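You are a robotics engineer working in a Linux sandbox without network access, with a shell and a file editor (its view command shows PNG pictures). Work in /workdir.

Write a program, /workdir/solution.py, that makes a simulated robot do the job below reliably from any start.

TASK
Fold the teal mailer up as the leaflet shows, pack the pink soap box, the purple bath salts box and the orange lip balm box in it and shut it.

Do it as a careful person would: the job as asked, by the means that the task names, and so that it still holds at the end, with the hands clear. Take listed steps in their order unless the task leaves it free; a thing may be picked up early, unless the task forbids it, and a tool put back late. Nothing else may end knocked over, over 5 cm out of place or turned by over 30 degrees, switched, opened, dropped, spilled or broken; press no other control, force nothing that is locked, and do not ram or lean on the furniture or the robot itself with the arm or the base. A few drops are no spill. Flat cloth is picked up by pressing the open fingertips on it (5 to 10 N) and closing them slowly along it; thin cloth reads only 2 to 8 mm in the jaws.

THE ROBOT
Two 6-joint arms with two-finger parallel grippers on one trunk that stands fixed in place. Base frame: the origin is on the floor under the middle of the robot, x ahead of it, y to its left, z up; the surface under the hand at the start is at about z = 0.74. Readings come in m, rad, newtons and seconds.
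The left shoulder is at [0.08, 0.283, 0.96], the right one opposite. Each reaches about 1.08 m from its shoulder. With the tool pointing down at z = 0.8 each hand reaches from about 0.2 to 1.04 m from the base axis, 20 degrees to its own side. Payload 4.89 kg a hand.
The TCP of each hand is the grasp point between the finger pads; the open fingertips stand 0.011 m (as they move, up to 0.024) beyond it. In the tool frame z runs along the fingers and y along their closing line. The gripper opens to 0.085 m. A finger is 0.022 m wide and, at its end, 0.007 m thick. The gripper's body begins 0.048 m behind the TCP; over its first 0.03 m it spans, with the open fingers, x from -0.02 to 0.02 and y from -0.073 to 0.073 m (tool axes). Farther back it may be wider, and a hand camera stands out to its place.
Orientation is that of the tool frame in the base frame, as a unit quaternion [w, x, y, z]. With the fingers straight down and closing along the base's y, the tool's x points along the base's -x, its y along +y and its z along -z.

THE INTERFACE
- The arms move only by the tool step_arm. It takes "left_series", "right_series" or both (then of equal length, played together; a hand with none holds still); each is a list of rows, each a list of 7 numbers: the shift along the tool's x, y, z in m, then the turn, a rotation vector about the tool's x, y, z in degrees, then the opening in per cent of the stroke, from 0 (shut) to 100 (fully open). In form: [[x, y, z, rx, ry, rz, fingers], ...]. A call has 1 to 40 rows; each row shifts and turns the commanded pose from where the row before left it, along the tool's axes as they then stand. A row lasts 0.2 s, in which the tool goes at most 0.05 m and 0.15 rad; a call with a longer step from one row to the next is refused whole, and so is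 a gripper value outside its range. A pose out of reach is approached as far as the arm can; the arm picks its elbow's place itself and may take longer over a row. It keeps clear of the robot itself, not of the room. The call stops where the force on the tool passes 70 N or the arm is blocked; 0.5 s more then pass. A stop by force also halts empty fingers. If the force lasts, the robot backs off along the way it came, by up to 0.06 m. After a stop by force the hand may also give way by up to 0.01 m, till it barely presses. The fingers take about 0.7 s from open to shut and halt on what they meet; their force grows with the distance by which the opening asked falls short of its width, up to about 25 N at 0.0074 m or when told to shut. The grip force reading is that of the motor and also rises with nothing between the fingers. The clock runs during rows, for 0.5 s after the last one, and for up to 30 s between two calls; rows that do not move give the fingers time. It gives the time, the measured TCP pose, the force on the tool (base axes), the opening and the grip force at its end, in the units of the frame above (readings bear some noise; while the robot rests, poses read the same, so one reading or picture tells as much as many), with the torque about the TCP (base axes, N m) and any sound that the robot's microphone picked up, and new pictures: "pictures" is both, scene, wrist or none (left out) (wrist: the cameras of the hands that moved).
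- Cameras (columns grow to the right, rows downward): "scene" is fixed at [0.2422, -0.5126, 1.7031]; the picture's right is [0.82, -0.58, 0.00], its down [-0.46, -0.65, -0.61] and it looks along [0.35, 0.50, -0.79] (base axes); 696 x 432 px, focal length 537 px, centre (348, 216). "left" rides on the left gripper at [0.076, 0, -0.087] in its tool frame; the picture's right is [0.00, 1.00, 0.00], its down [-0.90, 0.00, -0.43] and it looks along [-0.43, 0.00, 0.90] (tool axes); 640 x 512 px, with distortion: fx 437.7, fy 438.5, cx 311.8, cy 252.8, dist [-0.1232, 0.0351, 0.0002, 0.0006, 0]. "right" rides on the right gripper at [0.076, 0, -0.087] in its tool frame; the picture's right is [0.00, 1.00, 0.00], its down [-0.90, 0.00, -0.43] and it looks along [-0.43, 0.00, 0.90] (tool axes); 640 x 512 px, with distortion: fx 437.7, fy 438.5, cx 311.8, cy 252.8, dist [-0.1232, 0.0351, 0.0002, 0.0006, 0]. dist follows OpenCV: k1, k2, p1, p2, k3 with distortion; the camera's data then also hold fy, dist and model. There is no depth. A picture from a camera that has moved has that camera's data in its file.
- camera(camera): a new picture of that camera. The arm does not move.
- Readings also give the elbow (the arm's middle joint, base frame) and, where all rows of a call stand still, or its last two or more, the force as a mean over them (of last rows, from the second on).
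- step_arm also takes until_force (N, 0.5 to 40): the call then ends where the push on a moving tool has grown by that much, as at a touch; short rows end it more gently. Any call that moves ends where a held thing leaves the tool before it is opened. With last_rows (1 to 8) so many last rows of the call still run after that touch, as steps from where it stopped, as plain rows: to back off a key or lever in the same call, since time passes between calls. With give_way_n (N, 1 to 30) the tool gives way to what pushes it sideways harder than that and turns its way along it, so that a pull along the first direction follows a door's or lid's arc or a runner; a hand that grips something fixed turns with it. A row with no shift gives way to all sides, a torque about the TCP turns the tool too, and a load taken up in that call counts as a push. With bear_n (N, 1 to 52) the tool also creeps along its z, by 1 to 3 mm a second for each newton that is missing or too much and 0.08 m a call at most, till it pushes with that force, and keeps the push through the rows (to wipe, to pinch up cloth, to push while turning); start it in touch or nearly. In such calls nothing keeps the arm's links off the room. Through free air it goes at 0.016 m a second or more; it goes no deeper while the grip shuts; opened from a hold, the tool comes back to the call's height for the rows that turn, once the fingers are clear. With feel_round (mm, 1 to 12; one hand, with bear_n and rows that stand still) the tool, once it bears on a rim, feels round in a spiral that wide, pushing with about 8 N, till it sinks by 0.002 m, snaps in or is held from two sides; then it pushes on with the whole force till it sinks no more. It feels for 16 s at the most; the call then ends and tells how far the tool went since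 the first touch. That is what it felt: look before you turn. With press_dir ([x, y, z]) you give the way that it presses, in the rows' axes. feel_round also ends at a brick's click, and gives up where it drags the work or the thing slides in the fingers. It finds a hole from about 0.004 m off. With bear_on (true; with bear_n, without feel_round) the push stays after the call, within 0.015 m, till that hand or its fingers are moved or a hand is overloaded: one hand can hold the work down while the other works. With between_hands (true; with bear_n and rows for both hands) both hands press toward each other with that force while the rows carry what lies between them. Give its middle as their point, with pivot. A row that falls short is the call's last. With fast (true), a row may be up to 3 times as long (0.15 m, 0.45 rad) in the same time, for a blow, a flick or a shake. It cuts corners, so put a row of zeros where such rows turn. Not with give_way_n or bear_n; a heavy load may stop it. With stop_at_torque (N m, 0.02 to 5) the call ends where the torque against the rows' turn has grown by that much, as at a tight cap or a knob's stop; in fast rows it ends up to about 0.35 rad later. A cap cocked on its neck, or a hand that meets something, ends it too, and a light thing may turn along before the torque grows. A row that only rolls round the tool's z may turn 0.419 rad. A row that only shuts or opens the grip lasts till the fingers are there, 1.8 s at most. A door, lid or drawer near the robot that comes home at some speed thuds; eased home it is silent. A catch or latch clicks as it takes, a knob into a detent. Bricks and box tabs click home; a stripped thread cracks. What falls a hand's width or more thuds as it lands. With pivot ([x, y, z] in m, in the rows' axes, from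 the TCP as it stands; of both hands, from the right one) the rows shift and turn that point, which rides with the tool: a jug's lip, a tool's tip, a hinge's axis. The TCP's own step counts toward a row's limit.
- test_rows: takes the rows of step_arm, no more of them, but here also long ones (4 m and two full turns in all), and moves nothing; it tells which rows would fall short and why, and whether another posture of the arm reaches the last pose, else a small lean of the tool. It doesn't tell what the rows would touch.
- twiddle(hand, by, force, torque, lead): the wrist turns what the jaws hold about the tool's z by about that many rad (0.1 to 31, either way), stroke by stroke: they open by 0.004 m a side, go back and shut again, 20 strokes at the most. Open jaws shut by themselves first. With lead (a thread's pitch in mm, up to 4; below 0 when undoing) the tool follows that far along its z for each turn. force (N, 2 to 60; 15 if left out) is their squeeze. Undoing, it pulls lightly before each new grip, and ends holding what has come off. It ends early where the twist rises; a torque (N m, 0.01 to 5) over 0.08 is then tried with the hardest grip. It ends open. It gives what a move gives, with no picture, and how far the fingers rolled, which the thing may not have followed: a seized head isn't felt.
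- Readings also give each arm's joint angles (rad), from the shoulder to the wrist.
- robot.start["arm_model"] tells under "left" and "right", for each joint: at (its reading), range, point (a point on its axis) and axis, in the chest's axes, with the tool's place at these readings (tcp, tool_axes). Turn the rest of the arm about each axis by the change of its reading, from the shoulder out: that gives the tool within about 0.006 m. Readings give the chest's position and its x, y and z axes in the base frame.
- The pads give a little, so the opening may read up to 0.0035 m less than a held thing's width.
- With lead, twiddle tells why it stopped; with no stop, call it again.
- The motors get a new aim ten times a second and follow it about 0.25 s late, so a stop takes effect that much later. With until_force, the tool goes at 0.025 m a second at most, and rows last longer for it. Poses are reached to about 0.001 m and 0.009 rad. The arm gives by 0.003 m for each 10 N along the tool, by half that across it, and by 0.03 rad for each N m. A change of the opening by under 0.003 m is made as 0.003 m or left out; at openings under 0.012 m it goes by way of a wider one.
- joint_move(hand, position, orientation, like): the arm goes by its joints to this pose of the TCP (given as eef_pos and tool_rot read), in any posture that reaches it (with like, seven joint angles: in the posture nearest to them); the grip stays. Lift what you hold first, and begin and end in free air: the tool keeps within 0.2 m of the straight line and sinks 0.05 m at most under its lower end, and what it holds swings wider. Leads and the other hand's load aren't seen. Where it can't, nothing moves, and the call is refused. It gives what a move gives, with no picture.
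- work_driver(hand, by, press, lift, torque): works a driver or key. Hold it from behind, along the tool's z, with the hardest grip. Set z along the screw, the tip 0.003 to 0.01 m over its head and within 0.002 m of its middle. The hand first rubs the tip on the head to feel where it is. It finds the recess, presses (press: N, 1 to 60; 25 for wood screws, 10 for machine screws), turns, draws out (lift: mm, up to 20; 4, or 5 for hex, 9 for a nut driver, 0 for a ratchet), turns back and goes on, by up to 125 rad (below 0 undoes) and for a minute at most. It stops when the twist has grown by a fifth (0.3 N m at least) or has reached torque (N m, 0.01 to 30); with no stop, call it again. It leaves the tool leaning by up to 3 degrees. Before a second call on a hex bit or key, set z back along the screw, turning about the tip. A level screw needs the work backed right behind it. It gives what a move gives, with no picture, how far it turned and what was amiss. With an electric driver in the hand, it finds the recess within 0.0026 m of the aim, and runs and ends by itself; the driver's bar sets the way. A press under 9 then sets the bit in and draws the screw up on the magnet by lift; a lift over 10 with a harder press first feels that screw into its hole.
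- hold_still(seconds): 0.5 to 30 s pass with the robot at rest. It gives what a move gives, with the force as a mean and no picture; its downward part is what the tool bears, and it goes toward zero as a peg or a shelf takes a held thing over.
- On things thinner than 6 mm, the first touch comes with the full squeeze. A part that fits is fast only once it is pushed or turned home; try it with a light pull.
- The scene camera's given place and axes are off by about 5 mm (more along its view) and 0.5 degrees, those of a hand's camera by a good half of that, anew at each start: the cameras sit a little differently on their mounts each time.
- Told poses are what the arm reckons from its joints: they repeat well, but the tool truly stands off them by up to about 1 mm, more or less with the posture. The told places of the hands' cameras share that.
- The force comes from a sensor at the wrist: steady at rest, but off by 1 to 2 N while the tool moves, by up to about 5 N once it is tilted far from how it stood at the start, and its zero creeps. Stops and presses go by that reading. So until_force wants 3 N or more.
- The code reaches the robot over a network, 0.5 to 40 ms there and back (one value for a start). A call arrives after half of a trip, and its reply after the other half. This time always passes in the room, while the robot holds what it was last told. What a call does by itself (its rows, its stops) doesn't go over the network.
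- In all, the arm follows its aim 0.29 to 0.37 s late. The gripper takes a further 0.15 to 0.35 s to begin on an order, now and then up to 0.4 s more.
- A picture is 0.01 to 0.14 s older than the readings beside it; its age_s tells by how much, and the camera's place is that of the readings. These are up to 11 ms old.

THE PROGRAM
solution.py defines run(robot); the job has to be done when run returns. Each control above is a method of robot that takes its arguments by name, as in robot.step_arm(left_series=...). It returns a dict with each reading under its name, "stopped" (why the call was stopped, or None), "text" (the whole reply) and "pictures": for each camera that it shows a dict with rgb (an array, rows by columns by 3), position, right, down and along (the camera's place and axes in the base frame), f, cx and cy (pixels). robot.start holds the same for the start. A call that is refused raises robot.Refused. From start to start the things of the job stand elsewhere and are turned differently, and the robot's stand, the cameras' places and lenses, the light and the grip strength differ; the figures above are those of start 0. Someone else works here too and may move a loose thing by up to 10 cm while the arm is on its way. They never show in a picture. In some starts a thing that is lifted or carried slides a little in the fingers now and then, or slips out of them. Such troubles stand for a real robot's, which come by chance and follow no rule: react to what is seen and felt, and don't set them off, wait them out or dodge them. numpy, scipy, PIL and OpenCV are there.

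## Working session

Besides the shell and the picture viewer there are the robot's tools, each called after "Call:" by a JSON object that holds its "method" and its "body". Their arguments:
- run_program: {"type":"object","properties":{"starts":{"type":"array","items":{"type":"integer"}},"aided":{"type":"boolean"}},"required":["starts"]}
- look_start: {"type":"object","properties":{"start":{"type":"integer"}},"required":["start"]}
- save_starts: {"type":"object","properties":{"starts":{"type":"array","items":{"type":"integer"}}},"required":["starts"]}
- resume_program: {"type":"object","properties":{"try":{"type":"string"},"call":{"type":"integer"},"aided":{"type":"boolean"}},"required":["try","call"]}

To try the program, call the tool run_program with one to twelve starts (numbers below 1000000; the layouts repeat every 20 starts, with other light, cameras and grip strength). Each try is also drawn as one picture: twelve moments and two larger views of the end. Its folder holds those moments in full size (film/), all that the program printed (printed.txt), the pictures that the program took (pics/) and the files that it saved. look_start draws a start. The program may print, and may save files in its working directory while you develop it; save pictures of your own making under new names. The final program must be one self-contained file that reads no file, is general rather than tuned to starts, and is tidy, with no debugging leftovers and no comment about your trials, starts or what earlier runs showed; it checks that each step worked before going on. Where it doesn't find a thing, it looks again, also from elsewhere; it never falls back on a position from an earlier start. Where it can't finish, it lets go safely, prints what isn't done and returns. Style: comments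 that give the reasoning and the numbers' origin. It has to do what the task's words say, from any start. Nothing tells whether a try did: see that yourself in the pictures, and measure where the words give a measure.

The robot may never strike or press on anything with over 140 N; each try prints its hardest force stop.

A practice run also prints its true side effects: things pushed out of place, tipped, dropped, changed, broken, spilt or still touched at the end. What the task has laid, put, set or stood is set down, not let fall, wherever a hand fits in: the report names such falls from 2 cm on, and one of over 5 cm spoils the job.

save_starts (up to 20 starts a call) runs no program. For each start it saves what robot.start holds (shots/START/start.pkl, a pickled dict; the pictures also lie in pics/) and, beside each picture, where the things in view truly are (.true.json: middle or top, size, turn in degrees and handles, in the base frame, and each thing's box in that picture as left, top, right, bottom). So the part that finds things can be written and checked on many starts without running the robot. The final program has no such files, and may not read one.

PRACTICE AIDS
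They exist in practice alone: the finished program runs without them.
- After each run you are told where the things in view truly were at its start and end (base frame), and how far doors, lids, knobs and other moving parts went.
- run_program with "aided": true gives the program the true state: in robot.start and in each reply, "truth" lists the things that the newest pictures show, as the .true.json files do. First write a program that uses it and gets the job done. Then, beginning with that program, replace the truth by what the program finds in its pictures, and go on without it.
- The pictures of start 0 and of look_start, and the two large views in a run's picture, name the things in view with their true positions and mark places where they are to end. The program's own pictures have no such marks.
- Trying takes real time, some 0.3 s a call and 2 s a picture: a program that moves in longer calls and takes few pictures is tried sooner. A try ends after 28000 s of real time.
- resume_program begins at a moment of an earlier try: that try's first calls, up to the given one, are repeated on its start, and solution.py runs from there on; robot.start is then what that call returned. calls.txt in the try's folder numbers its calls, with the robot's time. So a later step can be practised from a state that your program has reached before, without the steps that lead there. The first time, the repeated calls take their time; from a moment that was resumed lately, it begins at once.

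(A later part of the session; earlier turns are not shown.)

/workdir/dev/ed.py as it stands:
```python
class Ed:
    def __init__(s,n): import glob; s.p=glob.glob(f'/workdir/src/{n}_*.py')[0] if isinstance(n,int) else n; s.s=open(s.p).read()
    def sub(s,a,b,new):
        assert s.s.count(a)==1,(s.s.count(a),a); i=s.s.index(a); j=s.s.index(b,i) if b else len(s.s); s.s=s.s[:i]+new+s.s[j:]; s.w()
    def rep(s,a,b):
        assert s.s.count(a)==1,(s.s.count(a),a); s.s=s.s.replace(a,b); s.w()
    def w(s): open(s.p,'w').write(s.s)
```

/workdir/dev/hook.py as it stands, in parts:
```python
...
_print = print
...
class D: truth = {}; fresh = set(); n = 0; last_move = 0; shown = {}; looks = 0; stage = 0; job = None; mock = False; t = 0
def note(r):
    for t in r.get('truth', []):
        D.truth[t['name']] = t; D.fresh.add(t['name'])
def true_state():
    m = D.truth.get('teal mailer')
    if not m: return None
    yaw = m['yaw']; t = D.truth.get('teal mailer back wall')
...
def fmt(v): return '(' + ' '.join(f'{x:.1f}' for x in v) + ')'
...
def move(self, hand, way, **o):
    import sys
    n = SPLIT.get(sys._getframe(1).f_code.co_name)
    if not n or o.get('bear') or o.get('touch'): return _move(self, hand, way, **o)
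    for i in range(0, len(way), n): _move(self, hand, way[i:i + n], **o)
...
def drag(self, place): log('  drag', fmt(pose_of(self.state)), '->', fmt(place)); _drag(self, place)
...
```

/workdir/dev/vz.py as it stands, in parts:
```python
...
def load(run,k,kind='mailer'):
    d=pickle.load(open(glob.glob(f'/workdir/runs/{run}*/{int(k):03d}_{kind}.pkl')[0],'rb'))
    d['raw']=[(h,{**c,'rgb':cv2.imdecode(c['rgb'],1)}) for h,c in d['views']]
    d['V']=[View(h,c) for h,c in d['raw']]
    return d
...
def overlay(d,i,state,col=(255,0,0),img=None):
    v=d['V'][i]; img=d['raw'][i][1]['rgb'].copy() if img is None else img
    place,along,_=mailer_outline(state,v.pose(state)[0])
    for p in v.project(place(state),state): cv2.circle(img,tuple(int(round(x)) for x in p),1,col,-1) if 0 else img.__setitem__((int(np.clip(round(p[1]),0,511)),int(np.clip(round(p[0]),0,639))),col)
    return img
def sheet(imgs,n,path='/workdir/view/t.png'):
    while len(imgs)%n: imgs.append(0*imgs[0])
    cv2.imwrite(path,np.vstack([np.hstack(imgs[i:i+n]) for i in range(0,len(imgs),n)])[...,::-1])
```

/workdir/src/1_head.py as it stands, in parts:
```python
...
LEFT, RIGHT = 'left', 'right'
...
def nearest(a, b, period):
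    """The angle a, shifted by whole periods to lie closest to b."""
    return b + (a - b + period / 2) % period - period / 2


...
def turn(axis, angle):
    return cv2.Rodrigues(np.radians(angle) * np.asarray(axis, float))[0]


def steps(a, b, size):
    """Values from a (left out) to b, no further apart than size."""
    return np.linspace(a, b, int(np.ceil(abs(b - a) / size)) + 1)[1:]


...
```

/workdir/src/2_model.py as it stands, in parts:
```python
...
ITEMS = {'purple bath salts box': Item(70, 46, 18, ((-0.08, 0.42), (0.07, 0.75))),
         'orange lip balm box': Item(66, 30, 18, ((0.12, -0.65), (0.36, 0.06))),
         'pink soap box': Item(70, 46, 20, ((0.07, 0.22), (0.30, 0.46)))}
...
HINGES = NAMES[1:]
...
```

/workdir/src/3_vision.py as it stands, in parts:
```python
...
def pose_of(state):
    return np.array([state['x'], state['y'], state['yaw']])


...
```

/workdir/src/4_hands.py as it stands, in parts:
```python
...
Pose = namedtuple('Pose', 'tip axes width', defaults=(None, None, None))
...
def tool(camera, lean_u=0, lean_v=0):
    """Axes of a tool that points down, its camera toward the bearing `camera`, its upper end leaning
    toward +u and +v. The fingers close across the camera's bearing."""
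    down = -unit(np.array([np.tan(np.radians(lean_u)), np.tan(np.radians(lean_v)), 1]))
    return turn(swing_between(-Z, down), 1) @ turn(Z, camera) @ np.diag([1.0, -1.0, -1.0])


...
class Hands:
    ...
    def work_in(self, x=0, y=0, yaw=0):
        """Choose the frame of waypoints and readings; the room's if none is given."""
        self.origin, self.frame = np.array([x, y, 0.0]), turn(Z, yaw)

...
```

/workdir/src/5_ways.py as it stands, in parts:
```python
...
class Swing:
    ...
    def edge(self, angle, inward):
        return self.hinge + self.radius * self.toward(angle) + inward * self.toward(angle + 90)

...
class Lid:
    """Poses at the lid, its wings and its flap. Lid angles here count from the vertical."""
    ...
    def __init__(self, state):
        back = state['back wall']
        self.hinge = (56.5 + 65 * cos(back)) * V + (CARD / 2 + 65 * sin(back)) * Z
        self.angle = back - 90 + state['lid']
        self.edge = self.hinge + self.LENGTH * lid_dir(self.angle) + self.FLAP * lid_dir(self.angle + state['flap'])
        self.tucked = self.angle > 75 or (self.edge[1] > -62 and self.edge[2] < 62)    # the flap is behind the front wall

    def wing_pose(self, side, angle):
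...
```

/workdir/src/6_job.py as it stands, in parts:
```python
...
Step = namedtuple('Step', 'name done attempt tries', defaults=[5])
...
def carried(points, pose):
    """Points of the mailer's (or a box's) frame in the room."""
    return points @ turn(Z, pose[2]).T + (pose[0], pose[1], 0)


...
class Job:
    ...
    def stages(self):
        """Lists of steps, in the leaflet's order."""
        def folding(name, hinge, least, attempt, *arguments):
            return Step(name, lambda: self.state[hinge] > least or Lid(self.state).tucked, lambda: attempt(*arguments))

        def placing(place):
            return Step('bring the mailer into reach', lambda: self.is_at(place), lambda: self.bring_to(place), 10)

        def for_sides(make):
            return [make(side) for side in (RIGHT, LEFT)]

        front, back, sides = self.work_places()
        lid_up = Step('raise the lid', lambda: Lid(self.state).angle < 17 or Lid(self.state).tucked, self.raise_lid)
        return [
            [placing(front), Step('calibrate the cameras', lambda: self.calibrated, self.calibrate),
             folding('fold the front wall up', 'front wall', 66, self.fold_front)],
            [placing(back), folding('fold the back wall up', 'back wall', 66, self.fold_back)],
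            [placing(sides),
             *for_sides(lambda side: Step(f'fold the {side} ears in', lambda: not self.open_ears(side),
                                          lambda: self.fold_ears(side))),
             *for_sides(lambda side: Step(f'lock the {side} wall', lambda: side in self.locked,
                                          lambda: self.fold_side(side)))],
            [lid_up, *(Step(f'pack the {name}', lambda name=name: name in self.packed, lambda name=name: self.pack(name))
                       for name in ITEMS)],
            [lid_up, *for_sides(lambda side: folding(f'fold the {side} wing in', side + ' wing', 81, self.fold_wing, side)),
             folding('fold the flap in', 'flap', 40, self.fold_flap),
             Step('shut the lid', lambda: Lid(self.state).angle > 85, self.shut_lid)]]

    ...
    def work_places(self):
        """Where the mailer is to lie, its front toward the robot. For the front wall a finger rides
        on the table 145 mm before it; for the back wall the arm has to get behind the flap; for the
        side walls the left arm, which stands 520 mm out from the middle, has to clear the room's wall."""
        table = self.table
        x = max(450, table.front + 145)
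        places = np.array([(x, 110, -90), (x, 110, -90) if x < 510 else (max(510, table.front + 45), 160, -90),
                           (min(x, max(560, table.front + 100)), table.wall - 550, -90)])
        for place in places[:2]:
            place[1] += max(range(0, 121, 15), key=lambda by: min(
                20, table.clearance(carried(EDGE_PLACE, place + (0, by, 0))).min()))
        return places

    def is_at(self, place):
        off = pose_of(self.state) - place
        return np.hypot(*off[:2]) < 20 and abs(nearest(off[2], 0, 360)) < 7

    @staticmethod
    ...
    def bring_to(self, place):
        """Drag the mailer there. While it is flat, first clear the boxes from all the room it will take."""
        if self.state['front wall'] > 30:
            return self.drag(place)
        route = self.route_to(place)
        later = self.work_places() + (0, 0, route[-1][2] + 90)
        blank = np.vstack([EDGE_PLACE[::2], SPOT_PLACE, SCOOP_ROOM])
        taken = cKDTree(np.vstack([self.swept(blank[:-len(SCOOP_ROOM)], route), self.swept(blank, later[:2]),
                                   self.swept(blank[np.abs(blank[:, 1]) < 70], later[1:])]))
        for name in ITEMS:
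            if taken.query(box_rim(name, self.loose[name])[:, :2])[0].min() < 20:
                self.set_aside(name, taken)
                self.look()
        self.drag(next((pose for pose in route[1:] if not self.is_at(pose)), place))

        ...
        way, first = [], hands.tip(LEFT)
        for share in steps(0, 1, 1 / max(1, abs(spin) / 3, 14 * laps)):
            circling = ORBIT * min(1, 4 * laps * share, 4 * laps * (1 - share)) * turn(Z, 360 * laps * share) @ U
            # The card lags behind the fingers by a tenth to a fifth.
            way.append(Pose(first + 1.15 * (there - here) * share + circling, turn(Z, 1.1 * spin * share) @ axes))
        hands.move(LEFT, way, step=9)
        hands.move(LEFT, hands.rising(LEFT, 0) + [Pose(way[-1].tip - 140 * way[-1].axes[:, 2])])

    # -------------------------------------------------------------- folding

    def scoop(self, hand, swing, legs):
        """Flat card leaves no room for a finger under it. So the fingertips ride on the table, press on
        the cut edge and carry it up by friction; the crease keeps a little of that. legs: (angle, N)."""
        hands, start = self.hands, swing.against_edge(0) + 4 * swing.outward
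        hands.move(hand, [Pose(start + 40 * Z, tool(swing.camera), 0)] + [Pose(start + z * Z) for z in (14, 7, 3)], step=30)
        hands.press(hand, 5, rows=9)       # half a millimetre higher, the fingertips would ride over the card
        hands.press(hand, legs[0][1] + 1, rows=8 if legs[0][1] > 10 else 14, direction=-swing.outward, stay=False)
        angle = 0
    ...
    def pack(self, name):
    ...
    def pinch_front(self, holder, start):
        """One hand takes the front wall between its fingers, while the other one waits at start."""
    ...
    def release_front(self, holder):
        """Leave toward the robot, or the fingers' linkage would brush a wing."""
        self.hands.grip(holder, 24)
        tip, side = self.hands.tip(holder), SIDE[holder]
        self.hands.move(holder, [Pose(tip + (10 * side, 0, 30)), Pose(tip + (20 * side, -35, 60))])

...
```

```bash
cd /workdir && sed -n '140,250p' src/3_vision.py; cat > /tmp/t.py <<'EOF'
exec(open('/workdir/dev/vz.py').read())
d=load('064_start6',5)
sheet([overlay(d,i,d['got'])[20:340,120:520] for i in (0,1)],2)
EOF
python /tmp/t.py
```

```text
    facing = np.sign(toward[:, 2])
    flat = EDGE_PLACE + facing[:, None] * CARD / 2 * Z
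    bend = np.array([0] + [state[name] for name in HINGES])[EDGE_HINGE]
    shows = (EDGE_HINGE == 0) | (facing * bend < -30)     # a crease shows from its outside
    shows[shows] = ~behind_card(frames, eye, folded(frames, EDGE_PANEL, flat)[shows], EDGE_PANEL[shows])
    # A cut that faces the eye shows the brown fluting, even against more teal.
    fluting = (EDGE_HINGE == 0) & ((toward * np.cross(EDGE_ALONG, Z)).sum(1) > 0.3)
    panels, flat = EDGE_PANEL[shows], flat[shows]
    along = np.einsum('nij,nj->ni', frames[0][panels], EDGE_ALONG[shows]) * facing[shows, None]
    return (lambda trial: folded(panel_frames(trial), panels, flat)), along, 0.4 * ~fluting[shows]


def search_pose(state, views, span, spin):
    """The pose within span (mm) and spin (degrees) that puts most of the card on teal pixels."""
    spots = folded(panel_frames({**state, 'x': 0, 'y': 0, 'yaw': 0}), SPOT_PANEL, SPOT_PLACE)
    best = np.array([[state['x'], state['y'], state['yaw']]])
    for pitch, every, keep in ((24, 4, 6), (8, 2, 2), (3, 1, 1)):
        shifts, spins = (np.arange(-round(a), round(a) + 1) for a in (span / pitch, 3 * spin / pitch))
        poses = (best[:, None] + grid(shifts, shifts, spins / 3) * pitch).reshape(-1, 3)
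        scores = []
        for yaw in np.unique(poses[:, 2]):
            same = poses[poses[:, 2] == yaw]
            points = (same * (1, 1, 0))[:, None] + spots[::every] @ turn(Z, yaw).T
            votes = sum(view.pick(view.vote, view.project(points, state)) for view in views)
            scores.append(np.c_[same, votes.sum(1)])
        scores = np.vstack(scores)
        best, span, spin = scores[np.argsort(-scores[:, 3])[:keep], :3], pitch, pitch / 3
    return {**state, **dict(zip(('x', 'y', 'yaw'), best[0]))}


def on_teal(state, views):
    """The share of the card that falls on teal pixels: low if the model is not where the mailer is."""
    spots = folded(panel_frames(state), SPOT_PANEL, SPOT_PLACE)
    votes = np.concatenate([view.pick(view.vote, view.project(spots, state)) for view in views])
    return (votes > 0).sum() / max((votes != 0).sum(), 60)


def agreement(state, views):
    """How well the model explains the pictures: teal within its silhouette, and edges along its outline.
    An edge in the picture counts once, however many of the model's lie on it. No card is under the table."""
    rim = folded(panel_frames(state), EDGE_PANEL, EDGE_PLACE)
    score = np.minimum(rim[:, 2], 0).sum()
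    for view in views:
        silhouette = np.zeros(view.coarse_vote.shape, np.uint8)
        for outline in np.split(np.int32(4 * view.project(rim, state)), EDGE_SPLIT):
            cv2.fillPoly(silhouette, [outline], 1, shift=3)
        score += 0.04 * (view.coarse_vote * silhouette).sum()
        place, along, shading = mailer_outline(state, view.pose(state)[0])
        if len(along):
            pixels, normal, strength = view.crossings(place(state), along, shading, state, np.array([-2.5, -1, 0, 1, 2.5]))
            gain = (strength * (0.8, 1, 1, 1, 0.8)).max(1) + view.pick(view.clear, pixels) * np.where(
                shading, -0.2, 0.5 * view.pick(view.holes, pixels - 1.5 * normal) - 0.5)
            score += (gain / cKDTree(pixels).query_ball_point(pixels, 3.5, return_length=True)).sum()
    return score


# Ways to vary the model: by how much each number changes in a step, which moves edges by about 5 mm.
# Some turn one panel and turn the next one back, so that its far end stays.
POSE_MOVES = [{'x': 4}, {'y': 4}, {'yaw': 2}]
HINGE_MOVES = [{'front wall': 4}, {'back wall': 2}, {'back wall': 3, 'lid': -4.5, 'flap': 2},
               {'lid': 2}, {'lid': 3, 'flap': -6}, {'flap': 5}] + [
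    {f'{side} {name}': step for name, step in move.items()} for side in SIDE for move in (
        {'outer wall': 3}, {'wall top': 2.5, 'inner wall': 2.5}, {'outer wall': 4, 'wall top': -2, 'inner wall': -2},
        {'back ear': 5}, {'front ear': 5}, {'wing': 5})]
POSE_SPREAD = {'x': 10, 'y': 10, 'yaw': 5}


def improve(state, views, moves, reach, margin):
    """Try each move by up to `reach` steps either way, and keep what agrees better by the margin."""
    best = agreement(state, views)
    for move in moves:
        start = state
        for count in range(-reach, reach + 1):
            trial = {**start, **{name: start[name] + count * step for name, step in move.items()}}
            if count and all(-20 < trial[name] < 115 for name in move if name in HINGES):
                score = agreement(trial, views)
                if score > best + (margin if state is start else 0):
                    state, best = trial, score
    return state


def follow_mailer(state, expected, free, views, span, spin):
    """Fit the pose and the free hinges. The last step may have worked, sprung back or missed, so the fit
    starts from each of these. Gives None if none of them comes to lie on the teal in the pictures."""
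    moves = [move for move in HINGE_MOVES if set(move) <= free]
    changing = [move for move in moves if set(move) & set(expected)]
    spread = {**POSE_SPREAD, **dict.fromkeys(sorted(free), 4)}
    fits = []
    for share in (1, 0.56, 0) if changing else (1,):
        guess = {**state, **{name: state[name] + share * (value - state[name]) for name, value in expected.items()}}
        guess = improve(search_pose(guess, views, span, spin), views, POSE_MOVES * 2, 4, 0)
        guess = fit_edges(guess, POSE_SPREAD, views, mailer_outline, (6, 3))
        guess = improve(improve(guess, views, changing, 10, 5), views, POSE_MOVES + changing, 4, 2)
        fits.append(fit_edges(guess, spread, views, mailer_outline, (5, 3)))
    state = improve(max(fits, key=lambda fit: agreement(fit, views)), views, moves, 24, 5)
    state = fit_edges(state, spread, views, mailer_outline, (4, 3, 2, 2))
    return state if on_teal(state, views) > 0.6 else None


# ------------------------------------------------------------------ finding the boxes

def item_edges(item, spacing=4):
    """Points on a box's top rim and on its foot: place, direction, and the side's outward normal."""
    rows = []
    for out, reach, half in ((U, item.length, item.width), (V, item.width, item.length)):
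        for sign in (1, -1):
            along = np.cross(Z, sign * out)
            for s in np.arange(-half / 2 + 3, half / 2 - 2, spacing):
                place = sign * out * reach / 2 + s * along
                rows += [(place + item.height * Z, along, 0 * Z), (place, along, sign * out)]
    return [np.array(column) for column in zip(*rows)]
```

View /workdir/view/t.png

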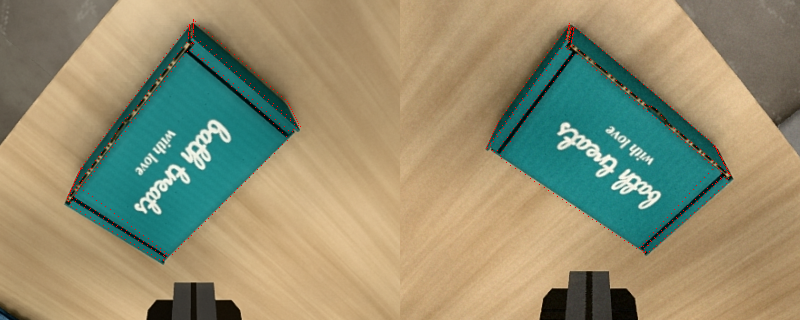

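```bash
cd /workdir && cat > /tmp/e4.py <<'EOF'
exec(open('/workdir/dev/ed.py').read())
e=Ed(3)
e.rep('''            if count and all(-20 < trial[name] < 115 for name in move if name in HINGES):
''','''            lid_sunk = trial['back wall'] + trial['lid'] > max(182, start['back wall'] + start['lid'])
            if count and not lid_sunk and all(-20 < trial[name] < 115 for name in move if name in HINGES):
''')
e=Ed(6)
e.rep('''        def placing(place):
            return Step('bring the mailer into reach', lambda: self.is_at(place), lambda: self.bring_to(place), 10)
''','''        def placing(place, *slack):
            return Step('bring the mailer into reach', lambda: self.is_at(place, *slack), lambda: self.bring_to(place), 10)
''')
e.rep("            [placing(sides),\n","            [placing(sides, 30, 9),\n")
e.rep("            [lid_up, *(Step(f'pack the {name}', lambda name=name: name in self.packed, lambda name=name: self.pack(name))\n                       for name in ITEMS)],\n            [lid_up, *for_sides(",
"            [lid_up, placing(sides, 60, 15),\n             *(Step(f'pack the {name}', lambda name=name: name in self.packed, lambda name=name: self.pack(name))\n               for name in ITEMS)],\n            [lid_up, placing(sides, 60, 15),\n             *for_sides(")
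e.rep("table.wall - 550, -90)])","table.wall - 560, -90)])")
e.rep('''    def is_at(self, place):
        off = pose_of(self.state) - place
        return np.hypot(*off[:2]) < 20 and abs(nearest(off[2], 0, 360)) < 7
''','''    def is_at(self, place, far=20, askew=7):
        off = pose_of(self.state) - place
        return np.hypot(*off[:2]) < far and abs(nearest(off[2], 0, 360)) < askew
''')
e.rep('''        if self.state['front wall'] > 30:
            return self.drag(place)
''','''        if len(self.locked) == 2:
            return self.pull(place)
        if self.state['front wall'] > 30:
            return self.drag(place)
''')
e.rep('''    # -------------------------------------------------------------- folding
''','''    def pull(self, place):
        """The finished tray is stiff enough to be taken along by its front wall."""
        hands, start = self.hands, pose_of(self.state)
        change = np.array([*place[:2], nearest(place[2], start[2], 360)]) - start
        self.pinch_front(LEFT, Pose(np.array([200, -60, 290]), tool(-90)))
        tip, axes = hands.tip(LEFT), hands.aim[LEFT][1]
        hands.work_in()
        self.expected = dict(zip(('x', 'y', 'yaw'), start + change))
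        hands.move(LEFT, [Pose(carried(tip, start + share * change), turn(Z, share * change[2]) @ axes)
                          for share in steps(0, 1, 0.1)], step=10)
        hands.work_in(*start + change)
        self.release_front(LEFT)

    # -------------------------------------------------------------- folding
''')
e=Ed('/workdir/dev/hook.py')
e.rep('''def note(r):
    for t in r.get('truth', []):
''','''def note(r):
    for t in r.get('truth', []):
        old = D.truth.get(t['name'])
        if old and (t['name'] in ITEMS or t['name'] == 'teal mailer') and np.linalg.norm(np.subtract(old['centre'], t['centre'])) > .015:
            _print(f"    ~ {t['name']} {fmt(1000 * np.subtract(t['centre'], old['centre']))} turn {t['yaw'] - old['yaw']:.0f} tilt {t.get('tilt')} call {D.n}", file=_CALLS, flush=True)
''')
EOF
python /tmp/e4.py && dev/mk && cat dev/mockall && dev/mockall 2>&1 | grep -v "ARMS.*back wall" | cut -c1-150
```

```text
#!/bin/bash
cd /workdir; (python3 dev/mock.py 0 1 2 3 4 5 6 7 8 9 > /tmp/a.txt 2>&1 &  python3 dev/mock.py 10 11 12 13 14 15 16 17 18 19 > /tmp/b.txt 2>&1; wait); cat /tmp/a.txt /tmp/b.txt | python3 -c "
import sys,re
ok=[]
for l in sys.stdin:
    m=re.match(r'(\d+) ok (\d+) (\d+) (\d+) .*?\(([\d.]+)\), (\d+)',l)
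    if m:
        ok.append(f'{m[1]}:{m[3]}s/{int(m[4])-float(m[5])*1000:.0f}')
        if len(ok)>1 or True: pend=globals().get('pend',[]); [print(m[1],x) for x in pend]; pend=[]
    elif '!!' in l or 'Error' in l or 'File' in l: print(' ^',l[:130].rstrip())
    else: globals().setdefault('pend',[]).append(l[:120].rstrip())
print(*ok); [print(x) for x in globals().get('pend',[])]"
3   RANGE 24 bring the mailer into reach right [ 0.3  1.2  0.  -0.   1.2  1.6 -0.4]
8   RANGE 13 bring the mailer into reach right [0.3 1.2 0.  0.  1.2 1.6 0.2]
0:483s/25 1:453s/38 2:477s/21 3:488s/12 4:509s/19 5:499s/25 6:453s/31 7:456s/22 8:478s/17 9:487s/9 10:485s/28 11:524s/27 12:478s/42 13:509s/3 14:502s/
```

```bash
cd /workdir && cat > /tmp/e5.py <<'EOF'
exec(open('/workdir/dev/ed.py').read())
e=Ed(5)
e.rep('''        self.tucked = self.angle > 75 or (self.edge[1] > -62 and self.edge[2] < 62)    # the flap is behind the front wall
''','''        behind_front_wall = self.edge[1] > -62 and self.edge[2] < 62
        self.tucked = self.angle > (45 if behind_front_wall else 75)
''')
e=Ed(6)
e.rep('''            return Step('bring the mailer into reach', lambda: self.is_at(place, *slack), lambda: self.bring_to(place), 10)
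''','''            return Step('bring the mailer into reach', lambda: self.is_at(place, *slack) or Lid(self.state).tucked,
                        lambda: self.bring_to(place), 10)
''')
EOF
python /tmp/e5.py && dev/mk && dev/mockall 2>&1 | grep -v "ARMS.*back wall" | cut -c1-250
```

```text
0:649s/25 1:604s/27 2:628s/21 3:652s/12 4:662s/19 5:627s/25 6:641s/31 7:618s/22 8:641s/17 9:675s/9 10:637s/27 11:713s/27 12:629s/27 13:670s/3 14:690s/30 15:668s/12 16:668s/34 17:651s/17 18:648s/20 19:626s/15
```

Call:
{"method": "run_program", "body": {"starts": [0,1,2,5,7,8,9,11,12,13], "aided": true}}

```text
start 0: the program ran to its end; ended at 911 s after 384 calls; force stops 0; side effects: none; picture: runs/065_start0/film.png
truly, at the start (base frame, m): teal mailer middle [0.478, 0.18, 0.741], turned -87.0 degrees; pink soap box middle [0.616, 0.372, 0.75], turned 18.0 degrees; teal mailer inside top [0.482, 0.18, 0.743], turned -87.0 degrees; purple bath salts box middle [0.638, -0.033, 0.749], turned -104.0 degrees; orange lip balm box middle [0.736, -0.009, 0.749], turned 108.0 degrees; teal mailer left wall top middle [0.469, 0.342, 0.741], turned to 0.0 degrees (shut 90.0, open 0.0); teal mailer left inner wall middle [0.467, 0.377, 0.741], turned to 0.0 degrees (shut 90.0, open 0.0); teal mailer left outer wall middle [0.471, 0.306, 0.741], turned to -0.0 degrees (shut 90.0, open 0.0); teal mailer left back ear middle [0.559, 0.3, 0.741], turned to 0.0 degrees (shut 90.0, open 0.0); teal mailer left lid wing middle [0.648, 0.295, 0.741], turned to 0.0 degrees (shut 90.0, open 0.0); teal mailer left front ear middle [0.384, 0.29, 0.741], turned to -0.0 degrees (shut 90.0, open 0.0); teal mailer back wall middle [0.567, 0.185, 0.741], turned to -0.0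 degrees (shut 90.0, open 0.0); teal mailer right inner wall middle [0.489, -0.017, 0.741], turned to 0.0 degrees (shut 90.0, open 0.0); teal mailer right wall top middle [0.487, 0.018, 0.741], turned to 0.0 degrees (shut 90.0, open 0.0); teal mailer lid middle [0.654, 0.19, 0.741], turned to -0.0 degrees (shut 90.0, open 0.0); teal mailer front wall middle [0.389, 0.175, 0.741], turned to 0.0 degrees (shut 90.0, open 0.0)
truly, at the end (base frame, m): teal mailer middle [0.443, 0.024, 0.741], turned -88.0 degrees; teal mailer left wall top middle [0.44, 0.114, 0.806], turned to 93.2 degrees (shut 90.0, open 0.0); teal mailer right wall top middle [0.446, -0.066, 0.806], turned to 93.3 degrees (shut 90.0, open 0.0); teal mailer lid middle [0.443, 0.024, 0.806], turned to 89.9 degrees (shut 90.0, open 0.0); teal mailer left lid wing middle [0.441, 0.106, 0.782], turned to 90.3 degrees (shut 90.0, open 0.0); teal mailer right lid wing middle [0.446, -0.058, 0.782], turned to 89.1 degrees (shut 90.0, open 0.0); teal mailer left front ear middle [0.408, 0.113, 0.773], turned to 89.5 degrees (shut 90.0, open 0.0); teal mailer right front ear middle [0.414, -0.067, 0.773], turned to 89.5 degrees (shut 90.0, open 0.0); teal mailer left inner wall middle [0.44, 0.11, 0.774], turned to 86.2 degrees (shut 90.0, open 0.0); teal mailer left outer wall middle [0.44, 0.118, 0.774], turned to 89.6 degrees (shut 90.0, open 0.0); teal mailer right inner wall middle [0.446, -0.062, 0.774], turned to 86.1 degrees (shut 90.0, open 0.0); teal mailer right outer wall middle [0.446, -0.069, 0.774], turned to 89.6 degrees (shut 90.0, open 0.0); teal mailer tuck flap middle [0.389, 0.022, 0.776], turned to 89.8 degrees (shut 90.0, open 0.0); teal mailer front wall middle [0.386, 0.022, 0.774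], turned to 89.2 degrees (shut 90.0, open 0.0); teal mailer back wall middle [0.499, 0.026, 0.774], turned to 91.1 degrees (shut 90.0, open 0.0)
truly, parts that move: teal mailer left wall top turns from 90 (shut) to 0 (open) degrees: 0 at the start, 0 to 98.2 on the way, 93.2 at the end; teal mailer left inner wall turns from 90 (shut) to 0 (open) degrees: 0 at the start, 0 to 107.8 on the way, 86.2 at the end; teal mailer left outer wall turns from 90 (shut) to 0 (open) degrees: -0 at the start, -0 to 90.4 on the way, 89.6 at the end; teal mailer left back ear turns from 90 (shut) to 0 (open) degrees: 0 at the start, -1.1 to 141.2 on the way, 89.5 at the end; teal mailer left lid wing turns from 90 (shut) to 0 (open) degrees: 0 at the start, -1.6 to 157.9 on the way, 90.3 at the end; teal mailer left front ear turns from 90 (shut) to 0 (open) degrees: -0 at the start, -7.6 to 143.8 on the way, 89.5 at the end; teal mailer back wall turns from 90 (shut) to 0 (open) degrees: -0 at the start, -0 to 91.1 on the way, 91.1 at the end; teal mailer right inner wall turns from 90 (shut) to 0 (open) degrees: 0 at the start, 0 to 123.2 on the way, 86.1 at the end

start 1: the program ran to its end; ended at 858 s after 372 calls; force stops 0; side effects: none; picture: runs/065_start1/film.png
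truly, at the start (base frame, m): teal mailer middle [0.543, 0.227, 0.741], turned -89.0 degrees; pink soap box middle [0.663, 0.489, 0.75], turned -115.0 degrees; teal mailer inside top [0.547, 0.227, 0.743], turned -89.0 degrees; purple bath salts box middle [0.595, -0.053, 0.749], turned -119.0 degrees; orange lip balm box middle [0.777, -0.031, 0.749], turned -44.0 degrees; teal mailer right inner wall middle [0.548, 0.029, 0.741], turned to 0.0 degrees (shut 90.0, open 0.0); teal mailer right wall top middle [0.547, 0.065, 0.741], turned to 0.0 degrees (shut 90.0, open 0.0); teal mailer left inner wall middle [0.538, 0.424, 0.741], turned to 0.0 degrees (shut 90.0, open 0.0); teal mailer left wall top middle [0.539, 0.388, 0.741], turned to 0.0 degrees (shut 90.0, open 0.0); teal mailer left outer wall middle [0.54, 0.352, 0.741], turned to -0.0 degrees (shut 90.0, open 0.0); teal mailer right outer wall middle [0.546, 0.101, 0.741], turned to -0.0 degrees (shut 90.0, open 0.0); teal mailer left front ear middle [0.453, 0.339, 0.741], turned to -0.0 degrees (shut 90.0, open 0.0); teal mailer right back ear middle [0.634, 0.114, 0.741], turned to 0.0 degrees (shut 90.0, open 0.0); teal mailer right front ear middle [0.458, 0.109, 0.741], turned to -0.0 degrees (shut 90.0, open 0.0); teal mailer left back ear middle [0.628, 0.344, 0.741], turned to 0.0 degrees (shut 90.0, open 0.0); teal mailer front wall middle [0.454, 0.224, 0.741], turned to 0.0 degrees (shut 90.0, open 0.0)
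truly, at the end (base frame, m): teal mailer middle [0.489, 0.022, 0.741], turned -86.0 degrees; teal mailer left wall top middle [0.482, 0.112, 0.806], turned to 93.5 degrees (shut 90.0, open 0.0); teal mailer right wall top middle [0.496, -0.068, 0.806], turned to 93.3 degrees (shut 90.0, open 0.0); teal mailer lid middle [0.489, 0.022, 0.806], turned to 89.4 degrees (shut 90.0, open 0.0); teal mailer left lid wing middle [0.483, 0.104, 0.782], turned to 89.0 degrees (shut 90.0, open 0.0); teal mailer right lid wing middle [0.496, -0.06, 0.782], turned to 89.1 degrees (shut 90.0, open 0.0); teal mailer left front ear middle [0.45, 0.11, 0.773], turned to 89.5 degrees (shut 90.0, open 0.0); teal mailer right front ear middle [0.464, -0.07, 0.773], turned to 89.5 degrees (shut 90.0, open 0.0); teal mailer left inner wall middle [0.482, 0.108, 0.774], turned to 85.9 degrees (shut 90.0, open 0.0); teal mailer left outer wall middle [0.482, 0.115, 0.774], turned to 89.6 degrees (shut 90.0, open 0.0); teal mailer right inner wall middle [0.496, -0.064, 0.774], turned to 86.1 degrees (shut 90.0, open 0.0); teal mailer right outer wall middle [0.496, -0.071, 0.774], turned to 89.6 degrees (shut 90.0, open 0.0); teal mailer tuck flap middle [0.435, 0.018, 0.777], turned to 90.3 degrees (shut 90.0, open 0.0); teal mailer front wall middle [0.432, 0.018, 0.774], turned to 89.2 degrees (shut 90.0, open 0.0); teal mailer back wall middle [0.545, 0.027, 0.774], turned to 91.1 degrees (shut 90.0, open 0.0)
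truly, parts that move: teal mailer right inner wall turns from 90 (shut) to 0 (open) degrees: 0 at the start, 0 to 123.2 on the way, 86.1 at the end; teal mailer right wall top turns from 90 (shut) to 0 (open) degrees: 0 at the start, -0.4 to 94.7 on the way, 93.3 at the end; teal mailer left inner wall turns from 90 (shut) to 0 (open) degrees: 0 at the start, 0 to 108.9 on the way, 85.9 at the end; teal mailer left wall top turns from 90 (shut) to 0 (open) degrees: 0 at the start, 0 to 94.7 on the way, 93.5 at the end; teal mailer left outer wall turns from 90 (shut) to 0 (open) degrees: -0 at the start, -0 to 90.4 on the way, 89.6 at the end; teal mailer right outer wall turns from 90 (shut) to 0 (open) degrees: -0 at the start, -0 to 92.2 on the way, 89.6 at the end; teal mailer left front ear turns from 90 (shut) to 0 (open) degrees: -0 at the start, -6.4 to 145.5 on the way, 89.5 at the end; teal mailer right back ear turns from 90 (shut) to 0 (open) degrees: 0 at the start, -6.4 to 141.6 on the way, 89.5 at the end

start 2: the program ran to its end; ended at 1497 s after 682 calls; force stops 6, the hardest at 108 N; side effects: none; picture: runs/065_start2/film.png
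truly, at the start (base frame, m): teal mailer middle [0.511, 0.193, 0.741], turned -93.0 degrees; pink soap box middle [0.622, 0.479, 0.75], turned 167.0 degrees; teal mailer inside top [0.515, 0.192, 0.743], turned -93.0 degrees; purple bath salts box middle [0.717, -0.006, 0.749], turned -40.0 degrees; orange lip balm box middle [0.665, -0.091, 0.749], turned 6.0 degrees; teal mailer left front ear middle [0.429, 0.312, 0.741], turned to -0.0 degrees (shut 90.0, open 0.0); teal mailer left outer wall middle [0.517, 0.318, 0.741], turned to -0.0 degrees (shut 90.0, open 0.0); teal mailer left wall top middle [0.519, 0.354, 0.741], turned to 0.0 degrees (shut 90.0, open 0.0); teal mailer left inner wall middle [0.52, 0.389, 0.741], turned to 0.0 degrees (shut 90.0, open 0.0); teal mailer front wall middle [0.422, 0.197, 0.741], turned to 0.0 degrees (shut 90.0, open 0.0); teal mailer left back ear middle [0.604, 0.303, 0.741], turned to 0.0 degrees (shut 90.0, open 0.0); teal mailer back wall middle [0.6, 0.188, 0.741], turned to -0.0 degrees (shut 90.0, open 0.0); teal mailer right inner wall middle [0.502, -0.004, 0.741], turned to 0.0 degrees (shut 90.0, open 0.0); teal mailer right wall top middle [0.503, 0.031, 0.741], turned to 0.0 degrees (shut 90.0, open 0.0); teal mailer left lid wing middle [0.692, 0.29, 0.741], turned to 0.0 degrees (shut 90.0, open 0.0); teal mailer right outer wall middle [0.505, 0.067, 0.741], turned to -0.0 degrees (shut 90.0, open 0.0)
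truly, at the end (base frame, m): teal mailer middle [0.579, -0.092, 0.8], turned 8.0 degrees; pink soap box middle [0.622, 0.479, 0.75], turned 167.0 degrees; teal mailer inside top [0.579, -0.089, 0.796], turned 8.0 degrees; purple bath salts box middle [0.711, -0.281, 0.749], turned -16.0 degrees; orange lip balm box middle [0.788, 0.004, 0.749], turned 97.0 degrees; teal mailer front wall middle [0.577, -0.075, 0.867], turned to 80.3 degrees (shut 90.0, open 0.0); teal mailer left front ear middle [0.483, -0.079, 0.844], turned to 82.6 degrees (shut 90.0, open 0.0); teal mailer left outer wall middle [0.455, -0.115, 0.798], turned to -10.3 degrees (shut 90.0, open 0.0); teal mailer left wall top middle [0.421, -0.126, 0.797], turned to 0.0 degrees (shut 90.0, open 0.0); teal mailer right front ear middle [0.673, -0.054, 0.845], turned to 69.2 degrees (shut 90.0, open 0.0); teal mailer left inner wall middle [0.388, -0.136, 0.795], turned to -0.0 degrees (shut 90.0, open 0.0); teal mailer left back ear middle [0.473, -0.061, 0.766], turned to 64.2 degrees (shut 90.0, open 0.0); teal mailer tuck flap middle [0.55, 0.122, 0.746], turned to 8.3 degrees (shut 90.0, open 0.0); teal mailer left lid wing middle [0.456, 0.026, 0.742], turned to 0.2 degrees (shut 90.0, open 0.0); teal mailer back wall middle [0.573, -0.047, 0.743], turned to 74.3 degrees (shut 90.0, open 0.0); teal mailer lid middle [0.561, 0.04, 0.742], turned to 2.3 degrees (shut 90.0, open 0.0)
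truly, parts that move: teal mailer left front ear turns from 90 (shut) to 0 (open) degrees: -0 at the start, -7.4 to 146.7 on the way, 82.6 at the end; teal mailer left outer wall turns from 90 (shut) to 0 (open) degrees: -0 at the start, -22.1 to 1.4 on the way, -10.3 at the end; teal mailer left wall top turns from 90 (shut) to 0 (open) degrees: 0 at the start, -0.4 to 1 on the way, 0 at the end; teal mailer left inner wall turns from 90 (shut) to 0 (open) degrees: 0 at the start, -0.4 to 0.7 on the way, -0 at the end; teal mailer front wall turns from 90 (shut) to 0 (open) degrees: 0 at the start, 0 to 138.5 on the way, 80.3 at the end; teal mailer left back ear turns from 90 (shut) to 0 (open) degrees: 0 at the start, -1.1 to 141.6 on the way, 64.2 at the end; teal mailer back wall turns from 90 (shut) to 0 (open) degrees: -0 at the start, -0 to 105.4 on the way, 74.3 at the end; teal mailer right inner wall turns from 90 (shut) to 0 (open) degrees: 0 at the start, 0 to 88.6 on the way, 51.1 at the end

start 5: the program ran to its end; ended at 874 s after 370 calls; force stops 1, the hardest at 70 N; side effects: none; picture: runs/065_start5/film.png
truly, at the start (base frame, m): teal mailer middle [0.351, 0.2, 0.741], turned -85.0 degrees; pink soap box middle [0.664, 0.373, 0.75], turned 19.0 degrees; teal mailer inside top [0.355, 0.2, 0.743], turned -85.0 degrees; purple bath salts box middle [0.5, -0.055, 0.749], turned -2.0 degrees; orange lip balm box middle [0.58, -0.154, 0.749], turned -36.0 degrees; teal mailer left lid wing middle [0.518, 0.321, 0.741], turned to 0.0 degrees (shut 90.0, open 0.0); teal mailer tuck flap middle [0.61, 0.223, 0.741], turned to -0.0 degrees (shut 90.0, open 0.0); mailer leaflet middle [0.743, -0.278, 0.873], turned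 -88.0 degrees; teal mailer left back ear middle [0.428, 0.322, 0.741], turned to 0.0 degrees (shut 90.0, open 0.0); teal mailer lid middle [0.527, 0.215, 0.741], turned to -0.0 degrees (shut 90.0, open 0.0); teal mailer right lid wing middle [0.536, 0.11, 0.741], turned to 0.0 degrees (shut 90.0, open 0.0); teal mailer right back ear middle [0.448, 0.093, 0.741], turned to 0.0 degrees (shut 90.0, open 0.0); teal mailer back wall middle [0.44, 0.208, 0.741], turned to -0.0 degrees (shut 90.0, open 0.0); teal mailer right inner wall middle [0.368, 0.004, 0.741], turned to 0.0 degrees (shut 90.0, open 0.0); teal mailer left wall top middle [0.337, 0.361, 0.741], turned to 0.0 degrees (shut 90.0, open 0.0); teal mailer right wall top middle [0.365, 0.039, 0.741], turned to 0.0 degrees (shut 90.0, open 0.0)
truly, at the end (base frame, m): teal mailer middle [0.45, 0.023, 0.741], turned -84.0 degrees; teal mailer left wall top middle [0.441, 0.113, 0.806], turned to 93.2 degrees (shut 90.0, open 0.0); teal mailer right wall top middle [0.459, -0.067, 0.806], turned to 93.1 degrees (shut 90.0, open 0.0); teal mailer lid middle [0.45, 0.023, 0.806], turned to 88.9 degrees (shut 90.0, open 0.0); teal mailer left lid wing middle [0.442, 0.105, 0.782], turned to 89.0 degrees (shut 90.0, open 0.0); teal mailer right lid wing middle [0.458, -0.059, 0.782], turned to 89.0 degrees (shut 90.0, open 0.0); teal mailer left front ear middle [0.409, 0.11, 0.773], turned to 89.5 degrees (shut 90.0, open 0.0); teal mailer left inner wall middle [0.441, 0.109, 0.774], turned to 86.2 degrees (shut 90.0, open 0.0); teal mailer left outer wall middle [0.441, 0.116, 0.774], turned to 89.6 degrees (shut 90.0, open 0.0); teal mailer right front ear middle [0.427, -0.07, 0.773], turned to 89.5 degrees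 (shut 90.0, open 0.0); teal mailer tuck flap middle [0.396, 0.018, 0.777], turned to 90.7 degrees (shut 90.0, open 0.0); teal mailer right inner wall middle [0.459, -0.063, 0.774], turned to 86.2 degrees (shut 90.0, open 0.0); teal mailer right outer wall middle [0.459, -0.07, 0.774], turned to 89.6 degrees (shut 90.0, open 0.0); teal mailer front wall middle [0.393, 0.017, 0.774], turned to 89.3 degrees (shut 90.0, open 0.0); teal mailer back wall middle [0.506, 0.029, 0.774], turned to 91.1 degrees (shut 90.0, open 0.0)
truly, parts that move: teal mailer left lid wing turns from 90 (shut) to 0 (open) degrees: 0 at the start, -1.8 to 156.7 on the way, 89 at the end; teal mailer tuck flap turns from 90 (shut) to 0 (open) degrees: -0 at the start, -0 to 125.4 on the way, 90.7 at the end; teal mailer left back ear turns from 90 (shut) to 0 (open) degrees: 0 at the start, -1 to 142.9 on the way, 89.5 at the end; teal mailer lid turns from 90 (shut) to 0 (open) degrees: -0 at the start, -0.2 to 89 on the way, 88.9 at the end; teal mailer right lid wing turns from 90 (shut) to 0 (open) degrees: 0 at the start, 0 to 157.6 on the way, 89 at the end; teal mailer right back ear turns from 90 (shut) to 0 (open) degrees: 0 at the start, -6.5 to 141.1 on the way, 89.5 at the end; teal mailer back wall turns from 90 (shut) to 0 (open) degrees: -0 at the start, -0 to 91.1 on the way, 91.1 at the end; teal mailer right inner wall turns from 90 (shut) to 0 (open) degrees: 0 at the start, 0 to 123.3 on the way, 86.2 at the end

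start 7: the program ran to its end; ended at 825 s after 356 calls; force stops 0; side effects: none; picture: runs/065_start7/film.png
truly, at the start (base frame, m): teal mailer middle [0.408, 0.163, 0.741], turned -93.0 degrees; pink soap box middle [0.625, 0.359, 0.75], turned -13.0 degrees; teal mailer inside top [0.412, 0.162, 0.743], turned -93.0 degrees; purple bath salts box middle [0.574, -0.062, 0.749], turned -116.0 degrees; orange lip balm box middle [0.615, -0.217, 0.749], turned 144.0 degrees; teal mailer left inner wall middle [0.418, 0.36, 0.741], turned to 0.0 degrees (shut 90.0, open 0.0); teal mailer left back ear middle [0.502, 0.273, 0.741], turned to 0.0 degrees (shut 90.0, open 0.0); teal mailer left wall top middle [0.416, 0.324, 0.741], turned to 0.0 degrees (shut 90.0, open 0.0); teal mailer left lid wing middle [0.59, 0.26, 0.741], turned to 0.0 degrees (shut 90.0, open 0.0); teal mailer left outer wall middle [0.415, 0.289, 0.741], turned to -0.0 degrees (shut 90.0, open 0.0); teal mailer right lid wing middle [0.579, 0.048, 0.741], turned to 0.0 degrees (shut 90.0, open 0.0); mailer leaflet middle [0.872, -0.272, 0.873], turned -89.0 degrees; teal mailer right back ear middle [0.49, 0.043, 0.741], turned to 0.0 degrees (shut 90.0, open 0.0); teal mailer left front ear middle [0.327, 0.282, 0.741], turned to -0.0 degrees (shut 90.0, open 0.0); teal mailer back wall middle [0.497, 0.158, 0.741], turned to -0.0 degrees (shut 90.0, open 0.0); teal mailer lid middle [0.585, 0.154, 0.741], turned to -0.0 degrees (shut 90.0, open 0.0)
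truly, at the end (base frame, m): teal mailer middle [0.439, 0.027, 0.741], turned -90.0 degrees; teal mailer right wall top middle [0.44, -0.063, 0.806], turned to 93.0 degrees (shut 90.0, open 0.0); teal mailer left wall top middle [0.439, 0.118, 0.806], turned to 93.3 degrees (shut 90.0, open 0.0); teal mailer lid middle [0.44, 0.027, 0.806], turned to 89.1 degrees (shut 90.0, open 0.0); teal mailer right lid wing middle [0.44, -0.055, 0.782], turned to 89.0 degrees (shut 90.0, open 0.0); teal mailer left lid wing middle [0.439, 0.11, 0.782], turned to 89.0 degrees (shut 90.0, open 0.0); teal mailer left front ear middle [0.407, 0.117, 0.773], turned to 89.5 degrees (shut 90.0, open 0.0); teal mailer right inner wall middle [0.44, -0.059, 0.774], turned to 86.4 degrees (shut 90.0, open 0.0); teal mailer right outer wall middle [0.44, -0.066, 0.774], turned to 89.6 degrees (shut 90.0, open 0.0); teal mailer left inner wall middle [0.439, 0.114, 0.774], turned to 86.1 degrees (shut 90.0, open 0.0); teal mailer tuck flap middle [0.385, 0.027, 0.777], turned to 90.5 degrees (shut 90.0, open 0.0); teal mailer left outer wall middle [0.439, 0.121, 0.774], turned to 89.6 degrees (shut 90.0, open 0.0); teal mailer front wall middle [0.382, 0.027, 0.774], turned to 89.4 degrees (shut 90.0, open 0.0); teal mailer back wall middle [0.495, 0.028, 0.774], turned to 91.0 degrees (shut 90.0, open 0.0)
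truly, parts that move: teal mailer left inner wall turns from 90 (shut) to 0 (open) degrees: 0 at the start, 0 to 108.1 on the way, 86.1 at the end; teal mailer left back ear turns from 90 (shut) to 0 (open) degrees: 0 at the start, -1 to 138.4 on the way, 89.5 at the end; teal mailer left wall top turns from 90 (shut) to 0 (open) degrees: 0 at the start, -0.1 to 99.5 on the way, 93.3 at the end; teal mailer left lid wing turns from 90 (shut) to 0 (open) degrees: 0 at the start, -2.2 to 154.2 on the way, 89 at the end; teal mailer left outer wall turns from 90 (shut) to 0 (open) degrees: -0 at the start, -0 to 90.4 on the way, 89.6 at the end; teal mailer right lid wing turns from 90 (shut) to 0 (open) degrees: 0 at the start, 0 to 157.7 on the way, 89 at the end; teal mailer right back ear turns from 90 (shut) to 0 (open) degrees: 0 at the start, -6.5 to 139 on the way, 89.5 at the end; teal mailer left front ear turns from 90 (shut) to 0 (open) degrees: -0 at the start, -4 to 147.2 on the way, 89.5 at the end

start 8: the program ran to its end; ended at 839 s after 368 calls; force stops 0; side effects: none; picture: runs/065_start8/film.png
truly, at the start (base frame, m): teal mailer middle [0.425, 0.25, 0.741], turned -84.0 degrees; pink soap box middle [0.71, 0.412, 0.75], turned -160.0 degrees; teal mailer inside top [0.429, 0.25, 0.743], turned -84.0 degrees; purple bath salts box middle [0.546, -0.004, 0.749], turned -172.0 degrees; orange lip balm box middle [0.536, -0.238, 0.749], turned -149.0 degrees; teal mailer left back ear middle [0.501, 0.373, 0.741], turned to 0.0 degrees (shut 90.0, open 0.0); teal mailer left wall top middle [0.41, 0.411, 0.741], turned to 0.0 degrees (shut 90.0, open 0.0); teal mailer left outer wall middle [0.413, 0.375, 0.741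], turned to -0.0 degrees (shut 90.0, open 0.0); teal mailer left inner wall middle [0.406, 0.446, 0.741], turned to 0.0 degrees (shut 90.0, open 0.0); teal mailer left lid wing middle [0.591, 0.372, 0.741], turned to 0.0 degrees (shut 90.0, open 0.0); teal mailer back wall middle [0.514, 0.258, 0.741], turned to -0.0 degrees (shut 90.0, open 0.0); teal mailer left front ear middle [0.327, 0.356, 0.741], turned to -0.0 degrees (shut 90.0, open 0.0); mailer leaflet middle [0.747, -0.256, 0.873], turned -95.0 degrees; teal mailer lid middle [0.601, 0.267, 0.741], turned to -0.0 degrees (shut 90.0, open 0.0); teal mailer right inner wall middle [0.444, 0.054, 0.741], turned to 0.0 degrees (shut 90.0, open 0.0); teal mailer front wall middle [0.337, 0.241, 0.741], turned to 0.0 degrees (shut 90.0, open 0.0)
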